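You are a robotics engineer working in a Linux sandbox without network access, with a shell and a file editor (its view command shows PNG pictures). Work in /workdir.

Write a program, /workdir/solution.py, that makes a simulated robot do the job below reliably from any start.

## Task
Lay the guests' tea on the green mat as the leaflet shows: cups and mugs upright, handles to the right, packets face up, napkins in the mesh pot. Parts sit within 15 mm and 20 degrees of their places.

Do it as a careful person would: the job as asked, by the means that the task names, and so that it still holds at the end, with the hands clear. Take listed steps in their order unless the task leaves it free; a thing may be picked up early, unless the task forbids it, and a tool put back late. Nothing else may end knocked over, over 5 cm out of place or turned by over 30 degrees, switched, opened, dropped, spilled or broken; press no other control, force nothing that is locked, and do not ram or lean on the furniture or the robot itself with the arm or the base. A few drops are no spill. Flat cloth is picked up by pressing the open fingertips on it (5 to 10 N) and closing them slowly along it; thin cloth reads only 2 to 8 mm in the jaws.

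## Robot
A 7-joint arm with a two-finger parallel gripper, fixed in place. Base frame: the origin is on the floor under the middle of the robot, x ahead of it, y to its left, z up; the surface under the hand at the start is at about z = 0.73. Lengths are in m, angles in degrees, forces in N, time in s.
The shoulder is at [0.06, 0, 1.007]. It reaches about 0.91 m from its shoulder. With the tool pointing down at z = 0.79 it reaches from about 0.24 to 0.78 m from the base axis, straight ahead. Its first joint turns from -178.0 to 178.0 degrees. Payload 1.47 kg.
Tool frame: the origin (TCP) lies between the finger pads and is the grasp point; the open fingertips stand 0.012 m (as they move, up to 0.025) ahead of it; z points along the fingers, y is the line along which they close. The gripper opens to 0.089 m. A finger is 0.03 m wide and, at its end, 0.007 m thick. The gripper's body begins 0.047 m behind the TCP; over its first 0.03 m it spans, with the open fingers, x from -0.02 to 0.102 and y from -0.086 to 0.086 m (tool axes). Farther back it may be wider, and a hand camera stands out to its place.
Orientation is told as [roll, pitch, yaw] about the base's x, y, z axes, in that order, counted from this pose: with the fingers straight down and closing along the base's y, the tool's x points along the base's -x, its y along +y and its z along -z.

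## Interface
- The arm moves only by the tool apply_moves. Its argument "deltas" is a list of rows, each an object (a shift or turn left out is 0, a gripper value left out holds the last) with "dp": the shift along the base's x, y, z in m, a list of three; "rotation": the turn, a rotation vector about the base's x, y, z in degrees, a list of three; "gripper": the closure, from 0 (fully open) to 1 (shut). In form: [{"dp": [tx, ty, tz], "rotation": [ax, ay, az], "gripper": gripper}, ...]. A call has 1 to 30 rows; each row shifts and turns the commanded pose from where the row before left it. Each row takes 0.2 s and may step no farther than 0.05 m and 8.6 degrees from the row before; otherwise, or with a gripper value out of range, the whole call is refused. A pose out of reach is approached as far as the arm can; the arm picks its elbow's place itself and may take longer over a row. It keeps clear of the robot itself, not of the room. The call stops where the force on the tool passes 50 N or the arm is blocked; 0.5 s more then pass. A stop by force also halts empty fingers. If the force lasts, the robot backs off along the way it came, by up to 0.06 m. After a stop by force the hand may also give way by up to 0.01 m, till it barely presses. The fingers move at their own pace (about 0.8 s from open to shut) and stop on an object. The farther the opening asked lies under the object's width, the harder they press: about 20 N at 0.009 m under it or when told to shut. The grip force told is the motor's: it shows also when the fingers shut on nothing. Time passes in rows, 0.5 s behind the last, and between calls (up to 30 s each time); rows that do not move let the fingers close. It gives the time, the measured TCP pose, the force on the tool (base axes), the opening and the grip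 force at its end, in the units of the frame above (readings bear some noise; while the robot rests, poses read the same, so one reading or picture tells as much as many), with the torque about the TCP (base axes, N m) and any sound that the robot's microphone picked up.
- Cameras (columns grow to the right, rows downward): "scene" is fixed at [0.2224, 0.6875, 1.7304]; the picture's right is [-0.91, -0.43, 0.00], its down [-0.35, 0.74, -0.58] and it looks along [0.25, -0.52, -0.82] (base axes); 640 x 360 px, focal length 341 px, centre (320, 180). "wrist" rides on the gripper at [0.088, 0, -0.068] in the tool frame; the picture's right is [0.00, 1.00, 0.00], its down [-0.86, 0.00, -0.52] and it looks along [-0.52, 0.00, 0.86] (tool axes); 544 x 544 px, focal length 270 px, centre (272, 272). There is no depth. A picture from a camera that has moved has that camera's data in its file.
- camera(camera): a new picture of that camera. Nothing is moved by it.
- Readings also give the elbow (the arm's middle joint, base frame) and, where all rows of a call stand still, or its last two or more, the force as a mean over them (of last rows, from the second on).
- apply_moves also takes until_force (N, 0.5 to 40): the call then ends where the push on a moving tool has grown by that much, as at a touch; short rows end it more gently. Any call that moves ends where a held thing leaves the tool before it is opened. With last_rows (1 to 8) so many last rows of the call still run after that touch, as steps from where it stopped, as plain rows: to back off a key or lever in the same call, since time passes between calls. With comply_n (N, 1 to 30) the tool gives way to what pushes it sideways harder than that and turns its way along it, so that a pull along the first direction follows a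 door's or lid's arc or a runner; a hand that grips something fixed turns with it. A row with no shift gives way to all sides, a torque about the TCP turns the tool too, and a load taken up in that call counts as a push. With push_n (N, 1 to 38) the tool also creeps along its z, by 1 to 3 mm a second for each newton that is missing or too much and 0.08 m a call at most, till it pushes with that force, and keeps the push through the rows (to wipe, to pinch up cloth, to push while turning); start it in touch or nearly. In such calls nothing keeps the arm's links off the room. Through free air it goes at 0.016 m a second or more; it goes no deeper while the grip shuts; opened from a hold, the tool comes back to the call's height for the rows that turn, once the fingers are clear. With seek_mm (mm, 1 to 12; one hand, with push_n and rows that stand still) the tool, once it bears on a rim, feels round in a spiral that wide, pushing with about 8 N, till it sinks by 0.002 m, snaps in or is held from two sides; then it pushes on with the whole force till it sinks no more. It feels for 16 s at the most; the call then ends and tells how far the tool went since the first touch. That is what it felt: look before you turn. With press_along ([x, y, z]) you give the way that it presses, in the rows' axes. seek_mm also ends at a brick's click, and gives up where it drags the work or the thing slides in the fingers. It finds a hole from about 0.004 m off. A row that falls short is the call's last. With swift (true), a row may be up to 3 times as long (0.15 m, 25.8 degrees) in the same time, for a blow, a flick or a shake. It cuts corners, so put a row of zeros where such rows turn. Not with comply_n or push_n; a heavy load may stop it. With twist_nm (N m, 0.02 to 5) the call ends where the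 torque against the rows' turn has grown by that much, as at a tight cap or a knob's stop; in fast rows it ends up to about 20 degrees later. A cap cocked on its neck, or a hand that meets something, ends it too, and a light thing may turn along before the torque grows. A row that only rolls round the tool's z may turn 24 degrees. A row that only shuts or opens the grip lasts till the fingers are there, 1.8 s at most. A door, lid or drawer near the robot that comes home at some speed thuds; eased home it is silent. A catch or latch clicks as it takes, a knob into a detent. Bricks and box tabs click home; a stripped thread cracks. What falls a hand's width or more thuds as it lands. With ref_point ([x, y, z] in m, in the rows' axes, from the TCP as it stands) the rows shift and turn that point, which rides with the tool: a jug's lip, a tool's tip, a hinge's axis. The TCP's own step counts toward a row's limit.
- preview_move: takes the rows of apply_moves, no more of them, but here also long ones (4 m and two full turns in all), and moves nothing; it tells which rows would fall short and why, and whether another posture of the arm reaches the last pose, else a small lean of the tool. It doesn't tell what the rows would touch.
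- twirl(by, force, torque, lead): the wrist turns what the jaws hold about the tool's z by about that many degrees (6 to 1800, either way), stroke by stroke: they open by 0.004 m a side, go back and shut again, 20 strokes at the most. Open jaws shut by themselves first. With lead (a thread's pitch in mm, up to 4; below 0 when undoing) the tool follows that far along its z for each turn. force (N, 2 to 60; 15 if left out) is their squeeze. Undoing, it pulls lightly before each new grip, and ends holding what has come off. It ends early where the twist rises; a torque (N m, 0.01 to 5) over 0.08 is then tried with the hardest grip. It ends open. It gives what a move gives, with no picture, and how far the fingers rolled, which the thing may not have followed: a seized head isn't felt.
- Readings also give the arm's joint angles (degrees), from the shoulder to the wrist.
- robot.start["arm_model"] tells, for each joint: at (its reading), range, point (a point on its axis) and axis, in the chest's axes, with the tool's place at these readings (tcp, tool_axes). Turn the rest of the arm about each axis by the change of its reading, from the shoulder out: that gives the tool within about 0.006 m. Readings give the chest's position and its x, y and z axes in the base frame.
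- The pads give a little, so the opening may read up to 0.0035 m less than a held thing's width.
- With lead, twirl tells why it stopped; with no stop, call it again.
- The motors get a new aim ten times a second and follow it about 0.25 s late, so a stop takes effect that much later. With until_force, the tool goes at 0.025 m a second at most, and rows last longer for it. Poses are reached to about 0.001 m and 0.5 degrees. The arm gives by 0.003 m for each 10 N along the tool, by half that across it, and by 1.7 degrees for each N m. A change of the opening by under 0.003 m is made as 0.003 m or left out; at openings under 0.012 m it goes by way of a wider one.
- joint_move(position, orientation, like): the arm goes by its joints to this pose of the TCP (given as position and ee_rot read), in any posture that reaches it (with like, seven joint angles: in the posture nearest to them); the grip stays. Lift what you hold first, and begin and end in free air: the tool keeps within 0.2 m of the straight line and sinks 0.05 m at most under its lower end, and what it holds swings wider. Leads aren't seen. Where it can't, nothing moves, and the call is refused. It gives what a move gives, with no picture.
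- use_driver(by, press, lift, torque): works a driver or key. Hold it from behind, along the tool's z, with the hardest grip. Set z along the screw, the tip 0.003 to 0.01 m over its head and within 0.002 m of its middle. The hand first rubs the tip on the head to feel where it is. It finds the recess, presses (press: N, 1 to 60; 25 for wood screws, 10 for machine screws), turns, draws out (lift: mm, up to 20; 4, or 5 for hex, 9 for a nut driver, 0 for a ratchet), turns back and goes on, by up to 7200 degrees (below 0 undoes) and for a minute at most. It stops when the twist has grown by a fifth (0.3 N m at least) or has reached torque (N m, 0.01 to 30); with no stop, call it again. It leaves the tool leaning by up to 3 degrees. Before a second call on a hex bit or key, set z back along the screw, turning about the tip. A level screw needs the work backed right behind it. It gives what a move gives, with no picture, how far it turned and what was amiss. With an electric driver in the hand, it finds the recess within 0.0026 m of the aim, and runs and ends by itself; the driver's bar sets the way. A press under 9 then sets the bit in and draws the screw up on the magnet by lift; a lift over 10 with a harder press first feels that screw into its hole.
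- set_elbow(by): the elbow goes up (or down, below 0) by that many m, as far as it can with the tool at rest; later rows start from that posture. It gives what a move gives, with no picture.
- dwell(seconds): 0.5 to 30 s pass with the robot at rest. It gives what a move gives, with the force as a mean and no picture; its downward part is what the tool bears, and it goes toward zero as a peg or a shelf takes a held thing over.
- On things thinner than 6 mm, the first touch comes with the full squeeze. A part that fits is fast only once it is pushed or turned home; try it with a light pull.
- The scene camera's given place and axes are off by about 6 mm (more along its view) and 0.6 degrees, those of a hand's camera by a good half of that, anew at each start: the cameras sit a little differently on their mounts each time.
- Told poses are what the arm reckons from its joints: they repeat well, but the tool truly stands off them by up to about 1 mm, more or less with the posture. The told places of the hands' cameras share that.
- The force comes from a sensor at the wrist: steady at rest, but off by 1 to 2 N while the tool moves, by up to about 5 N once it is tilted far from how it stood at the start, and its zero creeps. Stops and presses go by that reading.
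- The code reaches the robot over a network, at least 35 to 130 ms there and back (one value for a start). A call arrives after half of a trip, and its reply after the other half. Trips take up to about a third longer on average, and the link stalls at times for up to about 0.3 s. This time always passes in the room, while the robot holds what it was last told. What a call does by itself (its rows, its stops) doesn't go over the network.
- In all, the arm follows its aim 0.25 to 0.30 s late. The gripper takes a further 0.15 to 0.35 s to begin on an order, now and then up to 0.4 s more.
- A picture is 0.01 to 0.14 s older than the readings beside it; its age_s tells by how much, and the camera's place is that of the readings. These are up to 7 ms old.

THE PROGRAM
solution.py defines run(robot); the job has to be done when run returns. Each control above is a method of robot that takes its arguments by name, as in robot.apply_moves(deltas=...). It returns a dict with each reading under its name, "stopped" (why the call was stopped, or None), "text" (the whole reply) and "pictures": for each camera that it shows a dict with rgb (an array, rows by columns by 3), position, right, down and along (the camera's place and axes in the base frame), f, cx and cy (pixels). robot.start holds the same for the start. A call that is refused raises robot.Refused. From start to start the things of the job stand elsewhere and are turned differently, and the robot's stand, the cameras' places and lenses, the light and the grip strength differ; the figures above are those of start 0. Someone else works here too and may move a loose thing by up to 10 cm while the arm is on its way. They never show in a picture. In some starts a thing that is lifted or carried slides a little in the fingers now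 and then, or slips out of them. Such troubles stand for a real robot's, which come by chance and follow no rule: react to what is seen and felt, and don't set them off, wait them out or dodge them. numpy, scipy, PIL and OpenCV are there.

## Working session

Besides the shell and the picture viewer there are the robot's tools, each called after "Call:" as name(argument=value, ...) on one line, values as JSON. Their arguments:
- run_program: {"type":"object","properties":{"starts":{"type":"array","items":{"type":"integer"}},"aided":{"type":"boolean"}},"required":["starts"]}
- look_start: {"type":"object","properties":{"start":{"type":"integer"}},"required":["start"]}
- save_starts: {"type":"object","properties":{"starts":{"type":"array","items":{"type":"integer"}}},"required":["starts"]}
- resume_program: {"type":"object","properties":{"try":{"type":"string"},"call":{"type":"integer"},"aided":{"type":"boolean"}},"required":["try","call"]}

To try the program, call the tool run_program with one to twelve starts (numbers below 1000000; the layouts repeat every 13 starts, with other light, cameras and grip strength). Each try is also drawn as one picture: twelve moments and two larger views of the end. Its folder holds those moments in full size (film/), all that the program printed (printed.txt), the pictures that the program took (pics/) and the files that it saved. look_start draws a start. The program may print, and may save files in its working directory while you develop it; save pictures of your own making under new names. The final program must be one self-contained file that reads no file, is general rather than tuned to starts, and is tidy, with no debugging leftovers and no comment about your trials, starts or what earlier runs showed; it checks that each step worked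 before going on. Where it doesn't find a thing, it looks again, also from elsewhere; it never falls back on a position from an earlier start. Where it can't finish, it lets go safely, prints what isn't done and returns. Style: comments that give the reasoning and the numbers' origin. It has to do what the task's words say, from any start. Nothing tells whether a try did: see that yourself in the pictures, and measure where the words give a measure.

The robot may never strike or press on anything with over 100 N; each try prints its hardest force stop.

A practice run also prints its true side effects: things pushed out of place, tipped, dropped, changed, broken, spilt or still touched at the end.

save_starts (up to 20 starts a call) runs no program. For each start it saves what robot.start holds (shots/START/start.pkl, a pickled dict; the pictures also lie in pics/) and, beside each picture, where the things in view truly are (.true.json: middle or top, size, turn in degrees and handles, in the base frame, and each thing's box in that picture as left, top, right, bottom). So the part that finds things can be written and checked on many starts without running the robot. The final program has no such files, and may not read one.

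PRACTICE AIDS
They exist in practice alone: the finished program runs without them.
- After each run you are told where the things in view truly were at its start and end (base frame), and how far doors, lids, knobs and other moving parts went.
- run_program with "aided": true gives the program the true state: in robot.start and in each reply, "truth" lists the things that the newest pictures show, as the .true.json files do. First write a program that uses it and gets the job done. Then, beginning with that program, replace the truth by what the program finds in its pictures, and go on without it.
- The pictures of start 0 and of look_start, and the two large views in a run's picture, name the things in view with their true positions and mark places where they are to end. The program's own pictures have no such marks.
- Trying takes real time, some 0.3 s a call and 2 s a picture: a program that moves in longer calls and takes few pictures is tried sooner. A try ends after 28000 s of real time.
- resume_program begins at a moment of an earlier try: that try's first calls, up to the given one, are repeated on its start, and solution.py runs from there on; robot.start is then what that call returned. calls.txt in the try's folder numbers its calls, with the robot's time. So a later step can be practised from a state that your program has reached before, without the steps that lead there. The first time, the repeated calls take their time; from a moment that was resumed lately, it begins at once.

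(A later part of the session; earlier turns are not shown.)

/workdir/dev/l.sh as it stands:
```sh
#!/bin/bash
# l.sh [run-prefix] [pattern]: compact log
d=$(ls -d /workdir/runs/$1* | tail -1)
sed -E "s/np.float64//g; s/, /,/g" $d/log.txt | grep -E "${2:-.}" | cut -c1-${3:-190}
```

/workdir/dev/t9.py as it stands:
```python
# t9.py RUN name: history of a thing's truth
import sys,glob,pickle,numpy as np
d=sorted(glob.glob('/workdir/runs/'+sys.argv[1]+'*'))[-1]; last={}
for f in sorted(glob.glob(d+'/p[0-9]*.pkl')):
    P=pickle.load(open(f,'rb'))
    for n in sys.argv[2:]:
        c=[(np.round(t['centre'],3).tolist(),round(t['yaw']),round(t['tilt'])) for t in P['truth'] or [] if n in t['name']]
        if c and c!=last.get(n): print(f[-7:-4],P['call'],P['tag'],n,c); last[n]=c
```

```bash
cd /workdir; cat /tmp/all.txt; python3 dev/chk.py 026; dev/l.sh 026_start83 'LOOK|DELIVER|PRINT|DROP|FETCH' 130 | grep -A22 "DROP mug" | head -40
```

```text
L0 seed None grips 26 pics 59 rows 2962 calls 523 min6 19 max3 56 h0 45 h 46/67 t 218 {} []
L1 seed None grips 27 pics 61 rows 3090 calls 554 min6 19 max3 62 h0 49 h 48/67 t 220 {'draw': 1} []
L2 seed None grips 25 pics 57 rows 3047 calls 528 min6 11 max3 66 h0 50 h 49/67 t 152 {} []
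L3 seed None grips 24 pics 55 rows 2888 calls 501 min6 19 max3 57 h0 48 h 49/67 t 153 {} []
L4 seed None grips 26 pics 60 rows 2909 calls 518 min6 23 max3 59 h0 43 h 46/67 t 173 {} []
L5 seed None grips 26 pics 59 rows 2999 calls 543 min6 20 max3 60 h0 45 h 46/67 t 171 {} []
L7 seed None grips 25 pics 56 rows 2984 calls 524 min6 23 max3 63 h0 48 h 49/67 t 121 {'draw': 1} []
L6 seed None grips 27 pics 62 rows 2991 calls 498 min6 20 max3 48 h0 48 h 48/67 t 151 {'draw': 2} []
L8 seed None grips 24 pics 54 rows 2750 calls 470 min6 24 max3 56 h0 49 h 48/67 t 124 {} []
L9 seed None grips 26 pics 59 rows 2999 calls 520 min6 20 max3 51 h0 48 h 48/67 t 174 {'draw': 1} []
L10 seed None grips 25 pics 57 rows 3057 calls 538 min6 20 max3 61 h0 48 h 49/67 t 220 {} []
L11 seed None grips 23 pics 52 rows 2818 calls 497 min6 15 max3 52 h0 49 h 50/67 t 200 {} []
L12 seed None grips 24 pics 55 rows 2921 calls 518 min6 23 max3 48 h0 47 h 48/67 t 120 {} []
L1 seed 5 grips 24 pics 55 rows 2832 calls 502 min6 21 max3 52 h0 45 h 48/67 t 87 {} []
L0 seed 5 grips 28 pics 63 rows 3073 calls 551 min6 24 max3 59 h0 46 h 46/64 t 108 {} []
L2 seed 5 grips 26 pics 59 rows 3065 calls 533 min6 20 max3 61 h0 48 h 50/67 t 88 {} []
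L3 seed 5 grips 27 pics 61 rows 3041 calls 550 min6 17 max3 53 h0 47 h 48/64 t 93 {'draw': 1} []
L4 seed 5 grips 27 pics 63 rows 3161 calls 543 min6 18 max3 56 h0 46 h 47/60 t 75 {} []
L5 seed 5 grips 25 pics 57 rows 3010 calls 528 min6 19 max3 57 h0 46 h 48/67 t 72 {'draw': 1} []
L7 seed 5 grips 24 pics 54 rows 2894 calls 503 min6 23 max3 60 h0 49 h 49/67 t 64 {'draw': 1} []
L6 seed 5 grips 29 pics 66 rows 3100 calls 523 min6 20 max3 43 h0 47 h 48/64 t 90 {'draw': 2} []
L8 seed 5 grips 23 pics 52 rows 2819 calls 472 min6 24 max3 46 h0 49 h 49/67 t 65 {} []
L9 seed 5 grips 25 pics 57 rows 2949 calls 519 min6 20 max3 44 h0 45 h 47/67 t 73 {} []
L10 seed 5 grips 25 pics 57 rows 3143 calls 541 min6 23 max3 56 h0 47 h 48/67 t 67 {} []
L11 seed 5 grips 25 pics 56 rows 2906 calls 522 min6 15 max3 45 h0 51 h 49/64 t 59 {} []
L12 seed 5 grips 27 pics 63 rows 3216 calls 574 min6 23 max3 55 h0 46 h 46/58 t 71 {'draw': 2} []
026_start77 worst 416.5 mm 81 deg ['pot 189mm 0deg tilt 94', 'napkins 417mm 81deg tilt 90'] fetch 30 mishap 24 draw 0 mat 0 post 0 face 0 cpu 233 notdone 2
026_start78 worst 5.0 mm 3 deg [] fetch 30 mishap 9 draw 1 mat 0 post 0 face 0 cpu 133 notdone 0
026_start79 worst 7.2 mm 2 deg [] fetch 34 mishap 10 draw 1 mat 0 post 0 face 0 cpu 160 notdone 0
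026_start80 worst 3.0 mm 2 deg [] fetch 31 mishap 9 draw 3 mat 0 post 0 face 0 cpu 151 notdone 0
026_start81 worst 3.6 mm 3 deg [] fetch 33 mishap 8 draw 0 mat 0 post 0 face 1 cpu 138 notdone 0
026_start82 worst 4.7 mm 7 deg [] fetch 38 mishap 13 draw 0 mat 0 post 0 face 0 cpu 170 notdone 0
026_start83 worst 319.0 mm 2 deg ['mug 319mm 1deg tilt 0', 'saucer 247mm 0deg tilt 0', 'cup 247mm 2deg tilt 0'] fetch 43 mishap 29 draw 0 mat 0 post 0 face 0 cpu 153 notdone 3
026_start85 worst 2.7 mm 3 deg [] fetch 23 mishap 3 draw 1 mat 0 post 0 face 0 cpu 115 notdone 0
026_start86 worst 5.6 mm 3 deg [] fetch 28 mishap 9 draw 1 mat 0 post 0 face 0 cpu 131 notdone 0
026_start88 worst 3.4 mm 3 deg [] fetch 30 mishap 9 draw 0 mat 0 post 1 face 1 cpu 132 notdone 0
DROP mug 8 15 (-0.033 0.235 0.063 148)
PRINT mishap fetch mug | forced drop 35
LOOK mug 2 (-0.017 0.212 -0.004 85) ERR [12.8 24.1] dyaw -90 tilt 91 foot 0.721
FETCH mug [-0.019  0.     0.046] yaw -0 lean 30
PRINT mishap fetch mug | the fingers met something
LOOK mug 2 (-0.017 0.213 -0.004 80) ERR [12.6 25.4] dyaw -93 tilt 91 foot 0.721
FETCH mug [-0.019  0.     0.046] yaw -0 lean 30
PRINT mishap fetch mug | the fingers met something
LOOK mug 2 (-0.018 0.213 -0.004 82) ERR [11.6 24.9] dyaw -92 tilt 91 foot 0.721
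FETCH mug [-0.019  0.     0.046] yaw -0 lean 30
PRINT mishap fetch mug | the fingers met something
LOOK mug 2 (-0.018 0.213 -0.004 81) ERR [11.8 24.9] dyaw -92 tilt 91 foot 0.721
FETCH mug [-0.019  0.     0.046] yaw -0 lean 30
PRINT mishap fetch mug | the fingers met something
LOOK spoon 0 (0.130 0.188 0.000 -150) ERR [1.3 1.2] dyaw 0 tilt 0 foot 0.734
FETCH spoon [ 0.004 -0.     0.025] yaw 180 lean 0
DELIVER (0.103 -0.269 -0.004 -135)
LOOK spoon 0 (0.099 -0.270 -0.004 -136) ERR [-2.1 -0.5] dyaw -0 tilt 0 foot 0.730
LOOK mug 1 (0.020 0.395 -0.004 177) ERR [0.  0.9] dyaw -0 tilt 180 foot 0.734
FETCH mug [-0.    -0.     0.049] yaw 180 lean 0
DELIVER (-0.065 0.067 0.000 120)
LOOK mug 1 (-0.064 0.065 0.000 118) ERR [ 0.7 -0.6] dyaw -2 tilt 180 foot 0.734
FETCH mug [0.006 0.    0.047] yaw -0 lean 30
```

```bash
cd /workdir; dev/l.sh 026_start77 'LOOK|DELIVER|PRINT|DROP|FETCH|pic' 130 | grep -A22 "DROP pot" | head -40; python3 dev/t9.py 026_start77 "mesh pot"
```

```text
DROP pot 13 20 (0.003 0.138 0.054 -1)
PRINT mishap fetch pot | forced drop 77
  #806 pic 83 look pot
LOOK pot 0 (0.028 0.131 0.000 -0) ERR [12.  -3.4] dyaw 0 tilt 18 foot 0.732
FETCH pot [0.    0.    0.073] yaw 0 lean 0
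  #809 pic 84 fetch pot
DELIVER (-0.045 0.000 0.000 -0)
DROP pot 6 14 (0.006 0.118 0.095 -1)
PRINT mishap fetch pot | forced drop 28
  #819 pic 85 look pot
  #821 pic 86 look pot
  #826 pic 87 look pot
  #834 pic 88 look pot
  #836 pic 89 look pot
  #838 pic 90 final
PRINT mishap final | it is not to be seen
  #840 pic 91 final
  #843 pic 92 final
  #845 pic 93 final
  #850 pic 94 final
  #855 pic 95 final
  #859 pic 96 final
  #866 pic 97 final
  #869 pic 98 final
  #874 pic 99 final
  #877 pic 100 final
  #880 pic 101 final
PRINT mishap final | it is nowhere to be seen
  #887 pic 102 final
  #892 pic 103 final
000 3 survey mesh pot [([0.563, 0.267, 0.774], -179, 0)]
083 806 look pot mesh pot [([0.441, 0.119, 0.787], 180, 18)]
085 819 look pot mesh pot [([0.195, -0.039, 0.739], 180, 90)]
087 826 look pot mesh pot [([0.195, -0.039, 0.738], 180, 90)]
088 834 look pot mesh pot [([0.195, -0.039, 0.738], -180, 90)]
097 866 final mesh pot [([0.195, -0.039, 0.736], 178, 92)]
124 993 final mesh pot [([0.195, -0.039, 0.736], 178, 93)]
136 1043 final mesh pot [([0.195, -0.038, 0.736], 178, 92)]
137 1050 final mesh pot [([0.195, -0.039, 0.735], 178, 93)]
176 1232 final mesh pot [([0.195, -0.039, 0.735], 177, 93)]
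193 1310 final mesh pot [([0.195, -0.04, 0.735], 177, 93)]
200 1344 final mesh pot [([0.195, -0.04, 0.735], 177, 94)]
```

```bash
cd /workdir && ls && wc -l src/*.py && cat build.sh && cat src/8_job.py
```

```text
__pycache__
build.sh
core.py
dev
mont.py
pics
runs
shots
solution.py
src
start0
view
   152 src/1_geometry.py
   221 src/2_arm.py
   132 src/3_pictures.py
   141 src/4_finding.py
   383 src/5_things.py
   133 src/6_room.py
   349 src/7_planning.py
   482 src/8_job.py
  1993 total
#!/bin/bash
cd /workdir
cat src/[0-9]*.py > core.py
if [ "$1" = dev ]; then shift; cat core.py dev/wrap.py $(for f in "$@"; do echo dev/$f.py; done) > solution.py; else cp core.py solution.py; fi
python3 -m py_compile solution.py && wc -l solution.py

# ---------------------------------------------------------------------------- the job

TABLE = 0.73                        # as the interface tells it; the calibration refines it
# Places in the mat's frame whose pictures cover the table within reach, and a second such round.
ROUNDS = ([(0, -0.36), (0.3, -0.36), (0.28, 0), (0.3, 0.4), (0, 0.4)],
          [(0, 0.65), (0.25, 0.6), (0.15, 0.25), (-0.05, 0), (0.15, -0.25), (0.1, -0.5)])


class Job:
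    def __init__(self, robot):
        self.robot, self.arm = robot, Arm(robot)
        self.mounting, self.tint = np.eye(4), 0.0
        self.room = self.planner = self.home = None
        self.held = None            # (part, grips, hand pose in its frame) while the jaws hold it

    # ---- the first look round

    def picture(self):
        return self.robot.camera(camera="wrist")["pictures"]["wrist"], self.arm.pose, self.arm.width

    def shoot(self):
        return Shot(*self.picture(), self.mounting, self.tint)

    def set_up(self):
        """Finds the mat and calibrates the hand camera on it. Returns a picture of it."""
        arm, height = self.arm, TABLE + MAT_THICKNESS
        # Nothing on the table is higher than the leaflet's 0.27 m.
        arm.go(shift(z=max(0, height + 0.35 - arm.pose[2, 3])) @ arm.pose)
        # If it is not where the scene camera suggests, the hand camera looks all round.
        _, suggested = find_mat(Shot(self.robot.start["pictures"]["scene"]), height)
        for guess in [suggested] + [turn(Z, yaw) @ shift(0.48, 0, height) for yaw in (0, 45, 90, -45, -90)]:
            if not arm.kinematics.solve(viewing(guess[:3, 3], bearing(guess[:, 0]), 0, 0.4)[None])[1][0]:
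                continue
            arm.change_posture(viewing(guess[:3, 3], bearing(guess[:, 0]), 0, 0.4))
            pictures = [self.picture()]
            score, mat = find_mat(Shot(*pictures[0]), height)
            if score < 0.55:
                continue
            # Views from opposite sides tell an error of the camera's mounting from one of the mat's place.
            for yaw, slope in ((80, -25), (0, 0), (-80, 25)):
                arm.go(viewing((mat @ shift(-0.02))[:3, 3], bearing(mat[:, 0]) + yaw, slope, 0.27))
                pictures.append(self.picture())
            arm.go(shift(z=height + 0.32 - arm.aim[2, 3]) @ arm.aim)
            mat, mounting, quality = calibrate([Shot(*picture) for picture in pictures], mat)
            if quality > 0.5:
                colours = [Shot(*picture, mounting).sample(grid(mat, 0.14, 0.19, 0.005)) for picture in pictures]
                self.mounting, self.tint = mounting, np.nanmedian(colours, axis=(0, 1, 2)) - MAT_COLOUR
                self.room, self.home = Room(mat), viewing(mat[:3, 3], bearing(mat[:, 0]), 0, 0.4)
                self.planner = Planner(arm, self.room)
                return Shot(*pictures[0], self.mounting, self.tint)
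        raise Mishap("the mat was not found")

    def sweep(self, places):
        """Pictures of the places (in the mat's frame) from above everything on the table."""
        shots = []
        for place in places:
            point = (self.room.mat @ shift(*place))[:3, 3]
            yaw, slopes = bearing(point - self.arm.kinematics.shoulder), np.arange(0, 41, 10)
            hands = np.array([viewing(point, yaw, slope, 0.4 / np.cos(np.radians(slope))) for slope in slopes])
            if self.reach(hands[cheapest(slopes / 30 + self.planner.strain(hands, OPEN), 5)]):
                shots.append(self.shoot())
        return shots

    def survey(self):
        """Finds the leaflet, the wall, the bare table and the parts."""
        shots = [self.set_up()]
        for places in ROUNDS:
            shots += self.sweep(places)
            if self.map_room(shots):
                return
        raise Mishap("the leaflet was not found, so no way is known to be free")

    def map_room(self, shots):
        room = self.room
        finds = search(LEAFLET, shots, room.cells.reshape(-1, 3), bearing(room.mat[:, 0]) + np.arange(-45, 46, 1.5))
        if not finds or finds[0][0] < LEAFLET.trust:
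            return False
        room.fixtures += [solid.moved(finds[0][1]) for solid in LEAFLET.solids]
        for shot in shots:
            room.note(shot)
        room.add_wall()
        self.assign(room.parts, shots)
        # Of two alike, the one nearer to the mat is taken first.
        for first, second in zip(room.parts, room.parts[1:]):
            if first.name == second.name and not second.lost and apart(second.pose, room.mat) < apart(first.pose, room.mat):
                first.shape, first.pose, second.shape, second.pose = second.shape, second.pose, first.shape, first.pose
        # Now that the parts are known, they can be told from what else lies on the table.
        room.votes[:] = 0
        for shot in shots:
            room.note(shot)
        return True

    def assign(self, parts, shots):
        """Gives the lost parts the best finds, anywhere on the table, that are not some other part."""
        room = self.room
        points = room.cells[ndimage.binary_dilation(room.top, iterations=3)]
        points = points[norm(points - self.arm.kinematics.shoulder) < 1.0]
        kinds = {part.name: part for part in parts}
        finds = [find for part in kinds.values() for shot in shots for find in self.finds(part, shot, points)]
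        for _, shape, pose in sorted(finds, key=lambda find: -find[0]):
            part = next((part for part in parts if part.lost and part.name == shape.name), None)
            if part and not room.clashes(part, shape, pose):
                part.shape, part.pose, part.lost = shape, pose, False

    # ---- looking at one part

    def finds(self, part, shot, points):
        """Trusted finds (score, shape, pose) of the part among the points."""
        room, eye = self.room, shot.pose[:3, 3]
        points = points[unit(eye - points)[:, 2] > 0.6]
        points = points[~room.hidden(eye, points, room.fixtures)]
        points[:, 2] = room.surface(points)
        in_base = np.zeros(len(points), bool)
        if part.base is not None and not part.base.lost:
            in_base = norm((points - part.base.pose[:3, 3])[:, :2]) < 0.027
            points[in_base, 2] = part.target()[2, 3]
        finds = []
        for shape in part.shapes:
            # The napkins stand nowhere but in the pot.
            for score, pose in search(shape, [shot], points[in_base] if shape is NAPKINS[0] else points):
                # Where another part is known to be, the clearly better match counts.
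                rivals = [polish(other.shape, [shot], other.pose)[0] for other in room.clashes(part, shape, pose)]
                if score > shape.trust and score > max(rivals, default=0) + 0.05:
                    finds.append((score, shape, pose))
        return finds

    def view(self, point, distance, part=None, avoid=()):
        if self.arm.width < OPEN - 0.005:
            self.arm.grip(OPEN)
        self.unwind()
        if not self.reach(self.planner.views(point, distance, part, avoid)):
            raise Mishap("no view of it can be reached")
        return self.shoot()

    def hunt(self, part):
        """Searches the whole table for a lost part, beginning where it was last seen."""
        points = apply(self.room.mat, [(*place, 0) for places in ROUNDS for place in places])
        if part.pose is not None:
            points = points[np.argsort(norm(points - part.pose[:3, 3]))]
        for point in points:
            with contextlib.suppress(Mishap):
                self.assign([part], [self.view(point, 0.33)])
                if not part.lost:
                    return
        raise Mishap("it is nowhere to be seen")

    def update(self, part, shot, span):
        """Takes the best find of the part within the span from where it was. False if there is none."""
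        before = part.pose
        finds = self.finds(part, shot, grid(shift(*before[:3, 3]), span, span, 0.003).reshape(-1, 3))
        if finds:
            _, part.shape, part.pose = max(finds, key=lambda find: find[0] - 0.3 * apart(find[2], before))
            if apart(part.pose, before) > 0.015:
                part.tried = []
        return bool(finds)

    def look(self, part):
        """Finds the part anew from right above it, or else from other sides and farther off."""
        if part.lost:
            self.hunt(part)
        room, used = self.room, []
        for distance in (0.25, 0.25, 0.3, 0.36, 0.42):
            aimed = part.pose
            shot = self.view(aimed[:3, 3] + part.shape.height / 2 * Z, distance, part, used)
            self.follow_mat(shot)
            if not self.update(part, shot, 0.55 * distance):
                used.append(shot.pose[:3, 3])
                continue
            # Its neighbours may have been pushed.
            for other in room.found():
                if other is not part and apart(other.pose, part.pose) < 0.2 and self.still_there(other, shot, 0.004) is False:
                    self.update(other, shot, 0.1)
            room.note(shot)
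            if apart(part.pose, aimed) < 0.04:
                if part.shape in SPOON and self.face_down(part, shot):
                    part.shape = FACE_DOWN
                return
        part.lost = True
        raise Mishap("it is not to be seen")

    def face_down(self, spoon, shot):
        """Whether the spoon has turned over. A doubt is settled from close by."""
        if rim_light(shot, spoon.pose) > 0.03:
            return False
        return rim_light(self.view(apply(spoon.pose, bowl_outline(0, 4)).mean(axis=0), 0.15, spoon), spoon.pose) < -0.06

    def follow_mat(self, shot):
        """If the picture does not show the mat where it was, finds it anew from high above."""
        room = self.room
        if self.shows(shot, MAT, room.mat, room.solids(), 0.004) is False:
            shots = [self.view(room.mat[:3, 3], 0.36)]
            # The things on it spoil its outline, so the place where it was is tried too.
            fits = [calibrate(copy.deepcopy(shots), guess, True) for guess in (room.mat, find_mat(shots[0], room.mat[2, 3])[1])]
            mat, _, quality = max(fits, key=lambda fit: fit[2])
            if quality > 0.3 and unlikeness(mat, room.mat) > 0.003:
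                room.move_mat(mat)

    def still_there(self, part, shot, leeway):
        return self.shows(shot, part.shape, part.pose, self.room.solids(part) + part.solids()[:1], leeway)

    def shows(self, shot, shape, pose, solids, leeway):
        """Whether the marks that the solids leave in sight show the shape at the pose. None if none are in sight."""
        eye, marks = shot.pose[:3, 3], []
        for mark in shape.round_marks + shape.marks:
            points = apply(pose, mark.probes)
            hidden = self.room.hidden(eye, points + 0.008 * unit(eye - points), solids)
            plain = (np.isfinite(shot.sample(points)[..., 0]) & ~hidden).all(axis=0)
            if plain.mean() > 0.3:
                marks.append(Mark(mark.probes[:, plain], mark.test))
        if not marks:
            return None
        # The tray and the spoon rest raise a part by up to 10 mm.
        for rise in (0, 0.005, 0.01):
            score, seen = polish(shape, [shot], shift(z=rise) @ pose, marks)
            if score > 0.55 and unlikeness(shift(z=-rise) @ seen, pose) < leeway:
                return True
        return False

    # ---- moving the hand

    def drive(self, path):
        stopped = self.arm.follow(path)
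        if stopped:
            raise Mishap(f"the arm stopped ({stopped})")

    def reach(self, goals):
        """Goes to the first of the goals to which there is a free way. False if there is none."""
        for goal in goals:
            path = self.planner.route(goal, self.held)
            if path is not None:
                self.drive(path)
                return True
        return False

    def travel(self, goal):
        if not self.reach([goal]):
            raise Mishap("there is no free way")

    def touch(self, goal, force):
        """Goes on in rows of 2 mm, so that a contact stays gentle. True if it met one."""
        start = self.arm.aim
        way = goal[:3, 3] - start[:3, 3]
        parts = np.linspace(0, 1, int(norm(way) / 0.002) + 2)[1:]
        return bool(self.arm.follow([shift(*part * way) @ start for part in parts], force))

    def approach(self, part, grips, hand):
        """Brings the hand over the part, and makes sure that nobody has moved it meanwhile."""
        part.tried.append(hand)
        self.arm.grip(grips.opening)
        self.travel(grips.backed(part.pose @ hand, HOVER))
        # A view from here may be poor. Once looks from above have twice found it unmoved, they count.
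        if len(part.tried) <= 2 and not self.still_there(part, self.shoot(), 0.016):
            raise Mishap("it is no longer where it was")

    def fetch(self, part, grips, hand):
        """Comes in to the part and grips it."""
        arm, goal = self.arm, part.pose @ hand
        self.approach(part, grips, hand)
        if grips.feel:
            blocked = arm.go(grips.backed(goal, 0.018), 4)
            if not blocked and self.touch(grips.backed(goal, -0.005), 2):
                # The fingertips come forward as they close.
                arm.go(grips.backed(arm.aim, 0.0007 + finger_reach(grips.width) - finger_reach(grips.opening)))
        else:
            blocked = arm.go(grips.backed(goal, 0.012), 4) or self.touch(goal, 4)
            blocked = blocked and norm((arm.pose - goal)[:3, 3]) > 0.004
        if blocked:
            arm.go(grips.backed(goal, HOVER))
            raise Mishap("the fingers met something")
        self.seize(part, grips, hand)

    def seize(self, part, grips, hand):
        # 15 mm under its width gives the full squeeze.
        self.arm.grip(max(0, grips.width - 0.015))
        if not grips.holds(self.arm.width):
            self.arm.grip(grips.opening)
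            self.arm.go(grips.backed(self.arm.aim, HOVER))
            raise Mishap("the jaws did not close on it")
        self.held = part, grips, hand

    def deliver(self, target):
        """Carries the held part till its frame is at the target, sets it down and opens a little."""
        _, grips, hand = self.held
        goal = target @ hand
        if grips.slanted:
            # A pinched saucer hangs down by about 10 degrees, and so lands 4 mm nearer to the hand.
            goal = shift(*0.004 * unit(goal[:2, 2])) @ goal
        self.travel(goal)
        if not grips.holds(self.arm.width):
            raise Mishap("it slipped out")
        if not self.arm.go(shift(z=0.012) @ goal, 3):
            self.touch(shift(z=-0.002 if grips.slanted else -0.012) @ goal, 3)
        # If it has slid in the jaws it lands early, but by no more than the pads' length.
        if (self.arm.pose - goal)[2, 3] > 0.042:
            self.arm.go(shift(z=0.02) @ self.arm.aim)
            raise Mishap("it met something on the way down")
        self.arm.grip(grips.release)
        self.held = None

    def recover(self):
        """After a mishap: puts back what the jaws still hold, and draws the hand up."""
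        arm = self.arm
        if self.held:
            part, grips, hand = self.held
            if grips.holds(arm.width):
                try:
                    self.deliver(part.pose)
                except Mishap:
                    self.touch(shift(z=self.room.table - arm.aim[2, 3]) @ arm.aim, 3)
            if self.held:
                below = arm.pose @ inverse(hand)
                part.pose = shift(*below[:2, 3], self.room.table) @ turn(Z, bearing(below[:, 0]))
            arm.grip(grips.release)
            self.held = None
            arm.go(grips.backed(arm.aim, 0.06), 6)

    def unwind(self):
        """With the upper arm upright, the first and third joint can wind up against each other."""
        arm = self.arm
        if abs(arm.joints[2]) > 60 or abs(arm.joints[4]) > 130 or arm.joints[5] < 10:
            # High over the mat there is room to undo that.
            arm.go(shift(z=max(0, (self.home - arm.aim)[2, 3])) @ arm.aim)
            arm.go(shift(*(self.home - arm.aim)[:3, 3]) @ arm.aim)
            arm.change_posture(self.home)

    # ---- moving a part

    def move(self, part, grips, targets, extra=0.0):
        """Takes the part to the best of the targets. False if there is no way to."""
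        plan = self.planner.transfer(part, grips, np.array(targets), extra) if len(targets) else None
        if plan is None:
            return False
        hand, target = plan
        self.fetch(part, grips, hand)
        self.deliver(target)
        part.pose, part.tried = target, []
        if part.shape.tipping and grips is part.shape.tipping[0]:
            _, quarter, part.shape = part.shape.tipping
            part.pose = target @ inverse(quarter)
            if part.shape.tipping:
                self.tip_again(part)
        self.drive(blend(self.arm.aim, grips.backed(self.arm.aim, 0.06)))
        return True

    def tip_again(self, part):
        """Gives a cup its second quarter turn. In between, the open jaws stay round it so that it cannot roll off."""
        grips, quarter, upright = part.shape.tipping
        part.tried.append(grips.hands[0])
        self.drive(blend(self.arm.aim, part.pose @ grips.hands[0]))
        self.seize(part, grips, grips.hands[0])
        station = part.pose @ turn(Z, 180)
        self.deliver(station @ quarter)
        part.shape, part.pose, part.tried = upright, station, []

    def park(self, part, shun=()):
        """Gets the part to where it is out of the way, and easy to take to its place. False if there is no way to."""
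        shape = part.shape
        if shape is NAPKINS[0]:
            # Out of the pot they would not keep standing.
            return False
        part.parked.append(part.pose)

        def carry(grips, outline):
            poses, costs = self.planner.free_poses(part, outline, range(0, 360, 45), True, shun)
            costs += self.planner.prospects(part, poses)
            # It should not end as it has lain before.
            for before in part.parked:
                costs += [3 * ramp(unlikeness(pose, before), 0.12, 0.04) for pose in poses]
            best = cheapest(costs, 100)
            return self.move(part, grips, poses[best], costs[best])

        # Drawing it nearer is surer than a far grip, so it gets the first three turns.
        return (carry(shape.grips, shape.balls[:, :3]) or len(part.parked) <= 3 and self.draw_near(part)
                or shape.far_grips and carry(shape.far_grips, circle(norm(shape.balls[:, :2]).max(), 0, 16))
                or self.draw_near(part))

    def draw_near(self, part):
        """Presses a fingertip on a flat part that no grip reaches, and draws it toward the robot."""
        plan = part.shape.presses and self.planner.pull(part)
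        if not plan:
            return False
        arm, (hand, way) = self.arm, plan
        goal = part.pose @ hand
        self.approach(part, part.shape.presses, hand)
        if not arm.go(shift(z=0.015) @ goal, 4) and self.touch(shift(z=-0.008) @ goal, 2.5):
            # 4 N is well under what dents soft food.
            arm.drag(way, 4)
            part.pose, part.tried = shift(*(arm.pose - goal)[:2, 3]) @ part.pose, []
        self.drive(blend(arm.aim, shift(z=0.05) @ arm.aim))
        return True

    def make_room(self, part):
        """Parks the nearest of the parts that may keep the hand from the part or from its place."""
        others = self.room.movable(part)
        # One that is laid already is only taken if it is right beside the part.
        costs = [(apart(other.pose, part.pose) + 0.13 if other.laid()
                  else min(apart(other.pose, part.pose), apart(other.pose, part.place)))
                 - other.shape.height + 0.1 * len(other.parked) for other in others]
        return any(costs[index] < 0.2 and self.put_aside(others[index], (part.pose, part.place))
                   for index in cheapest(costs, 3))

    def put_aside(self, part, shun=()):
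        """Parks the part, unless a closer look shows that it is in its place after all. False if it cannot."""
        astray = not part.laid()
        self.look(part)
        if astray and part.laid():
            return True
        parked = self.park(part, shun)
        if parked:
            self.look(part)
        return parked

    def advance(self, part):
        """Makes the next move that the part needs. False if none is possible."""
        shape = part.shape
        if part.last_move():
            # Either end of the napkins may come up.
            for _ in range(1 if shape is part.shapes[0] else 2):
                if self.move(part, *part.last_move()):
                    return True
                part.pose = part.pose @ turn(Z, shape.period)
            return self.park(part)
        grips, quarter, _ = shape.tipping
        stations, costs = self.planner.stations(part)
        return (self.move(part, grips, stations @ quarter, costs) or self.move(part, shape.grips, stations, costs)
                or self.draw_near(part))

    def lay(self, part):
        """Looks at the part and moves it, until it is seen in its place. Returns what hindered that, or None."""
        troubles, checking = [], part.laid()
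        # The longest honest way takes six moves; the rest is for mishaps.
        for attempt in range(20):
            try:
                obstacle = self.room.in_the_way(part)
                if obstacle and self.put_aside(obstacle):
                    continue
                self.look(part)
                if part.within(*(PASSABLE if checking or attempt > 7 else GOOD)):
                    return None
                if self.advance(part):
                    continue
                if part.laid():
                    return None
                if not self.make_room(part):
                    raise Mishap("no grip on it can be reached")
            except Mishap as mishap:
                troubles.append(str(mishap))
                self.recover()
                if troubles[-4:] == 4 * troubles[-1:]:
                    break
        return troubles[-1] if troubles else "it would not stay in its place"

    def work(self):
        """Lays the parts in order, then checks them all and lays again any that are off. Returns the failures."""
        self.survey()
        parts = self.room.parts
        failures, due = dict.fromkeys(parts), parts
        for _ in range(3):
            # A part that is seen pushed from its place comes before all the later ones again.
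            for _ in range(2 * len(parts)):
                if due:
                    part = due[0]
                    on_nothing = part.base is not None and not part.base.laid()
                    failures[part] = f"the {part.base.name} for it is not in place" if on_nothing else self.lay(part)
                    due = [other for other in parts if other in due[1:] or not (failures[other] or other.laid())]
            # This view also leaves the hand open and clear of everything.
            shot = self.view(self.room.mat[:3, 3], 0.34)
            self.follow_mat(shot)
            due = [part for part in parts if failures[part] or not self.still_there(part, shot, 0.008)]
            if not due:
                break
        return [f"the {part.name}: {reason}" for part, reason in failures.items() if reason]


def run(robot):
    try:
        failures = Job(robot).work()
    except Mishap as mishap:
        failures = [f"the setting was given up, since {mishap}"]
    for failure in failures:
        print("Not done:", failure)
```

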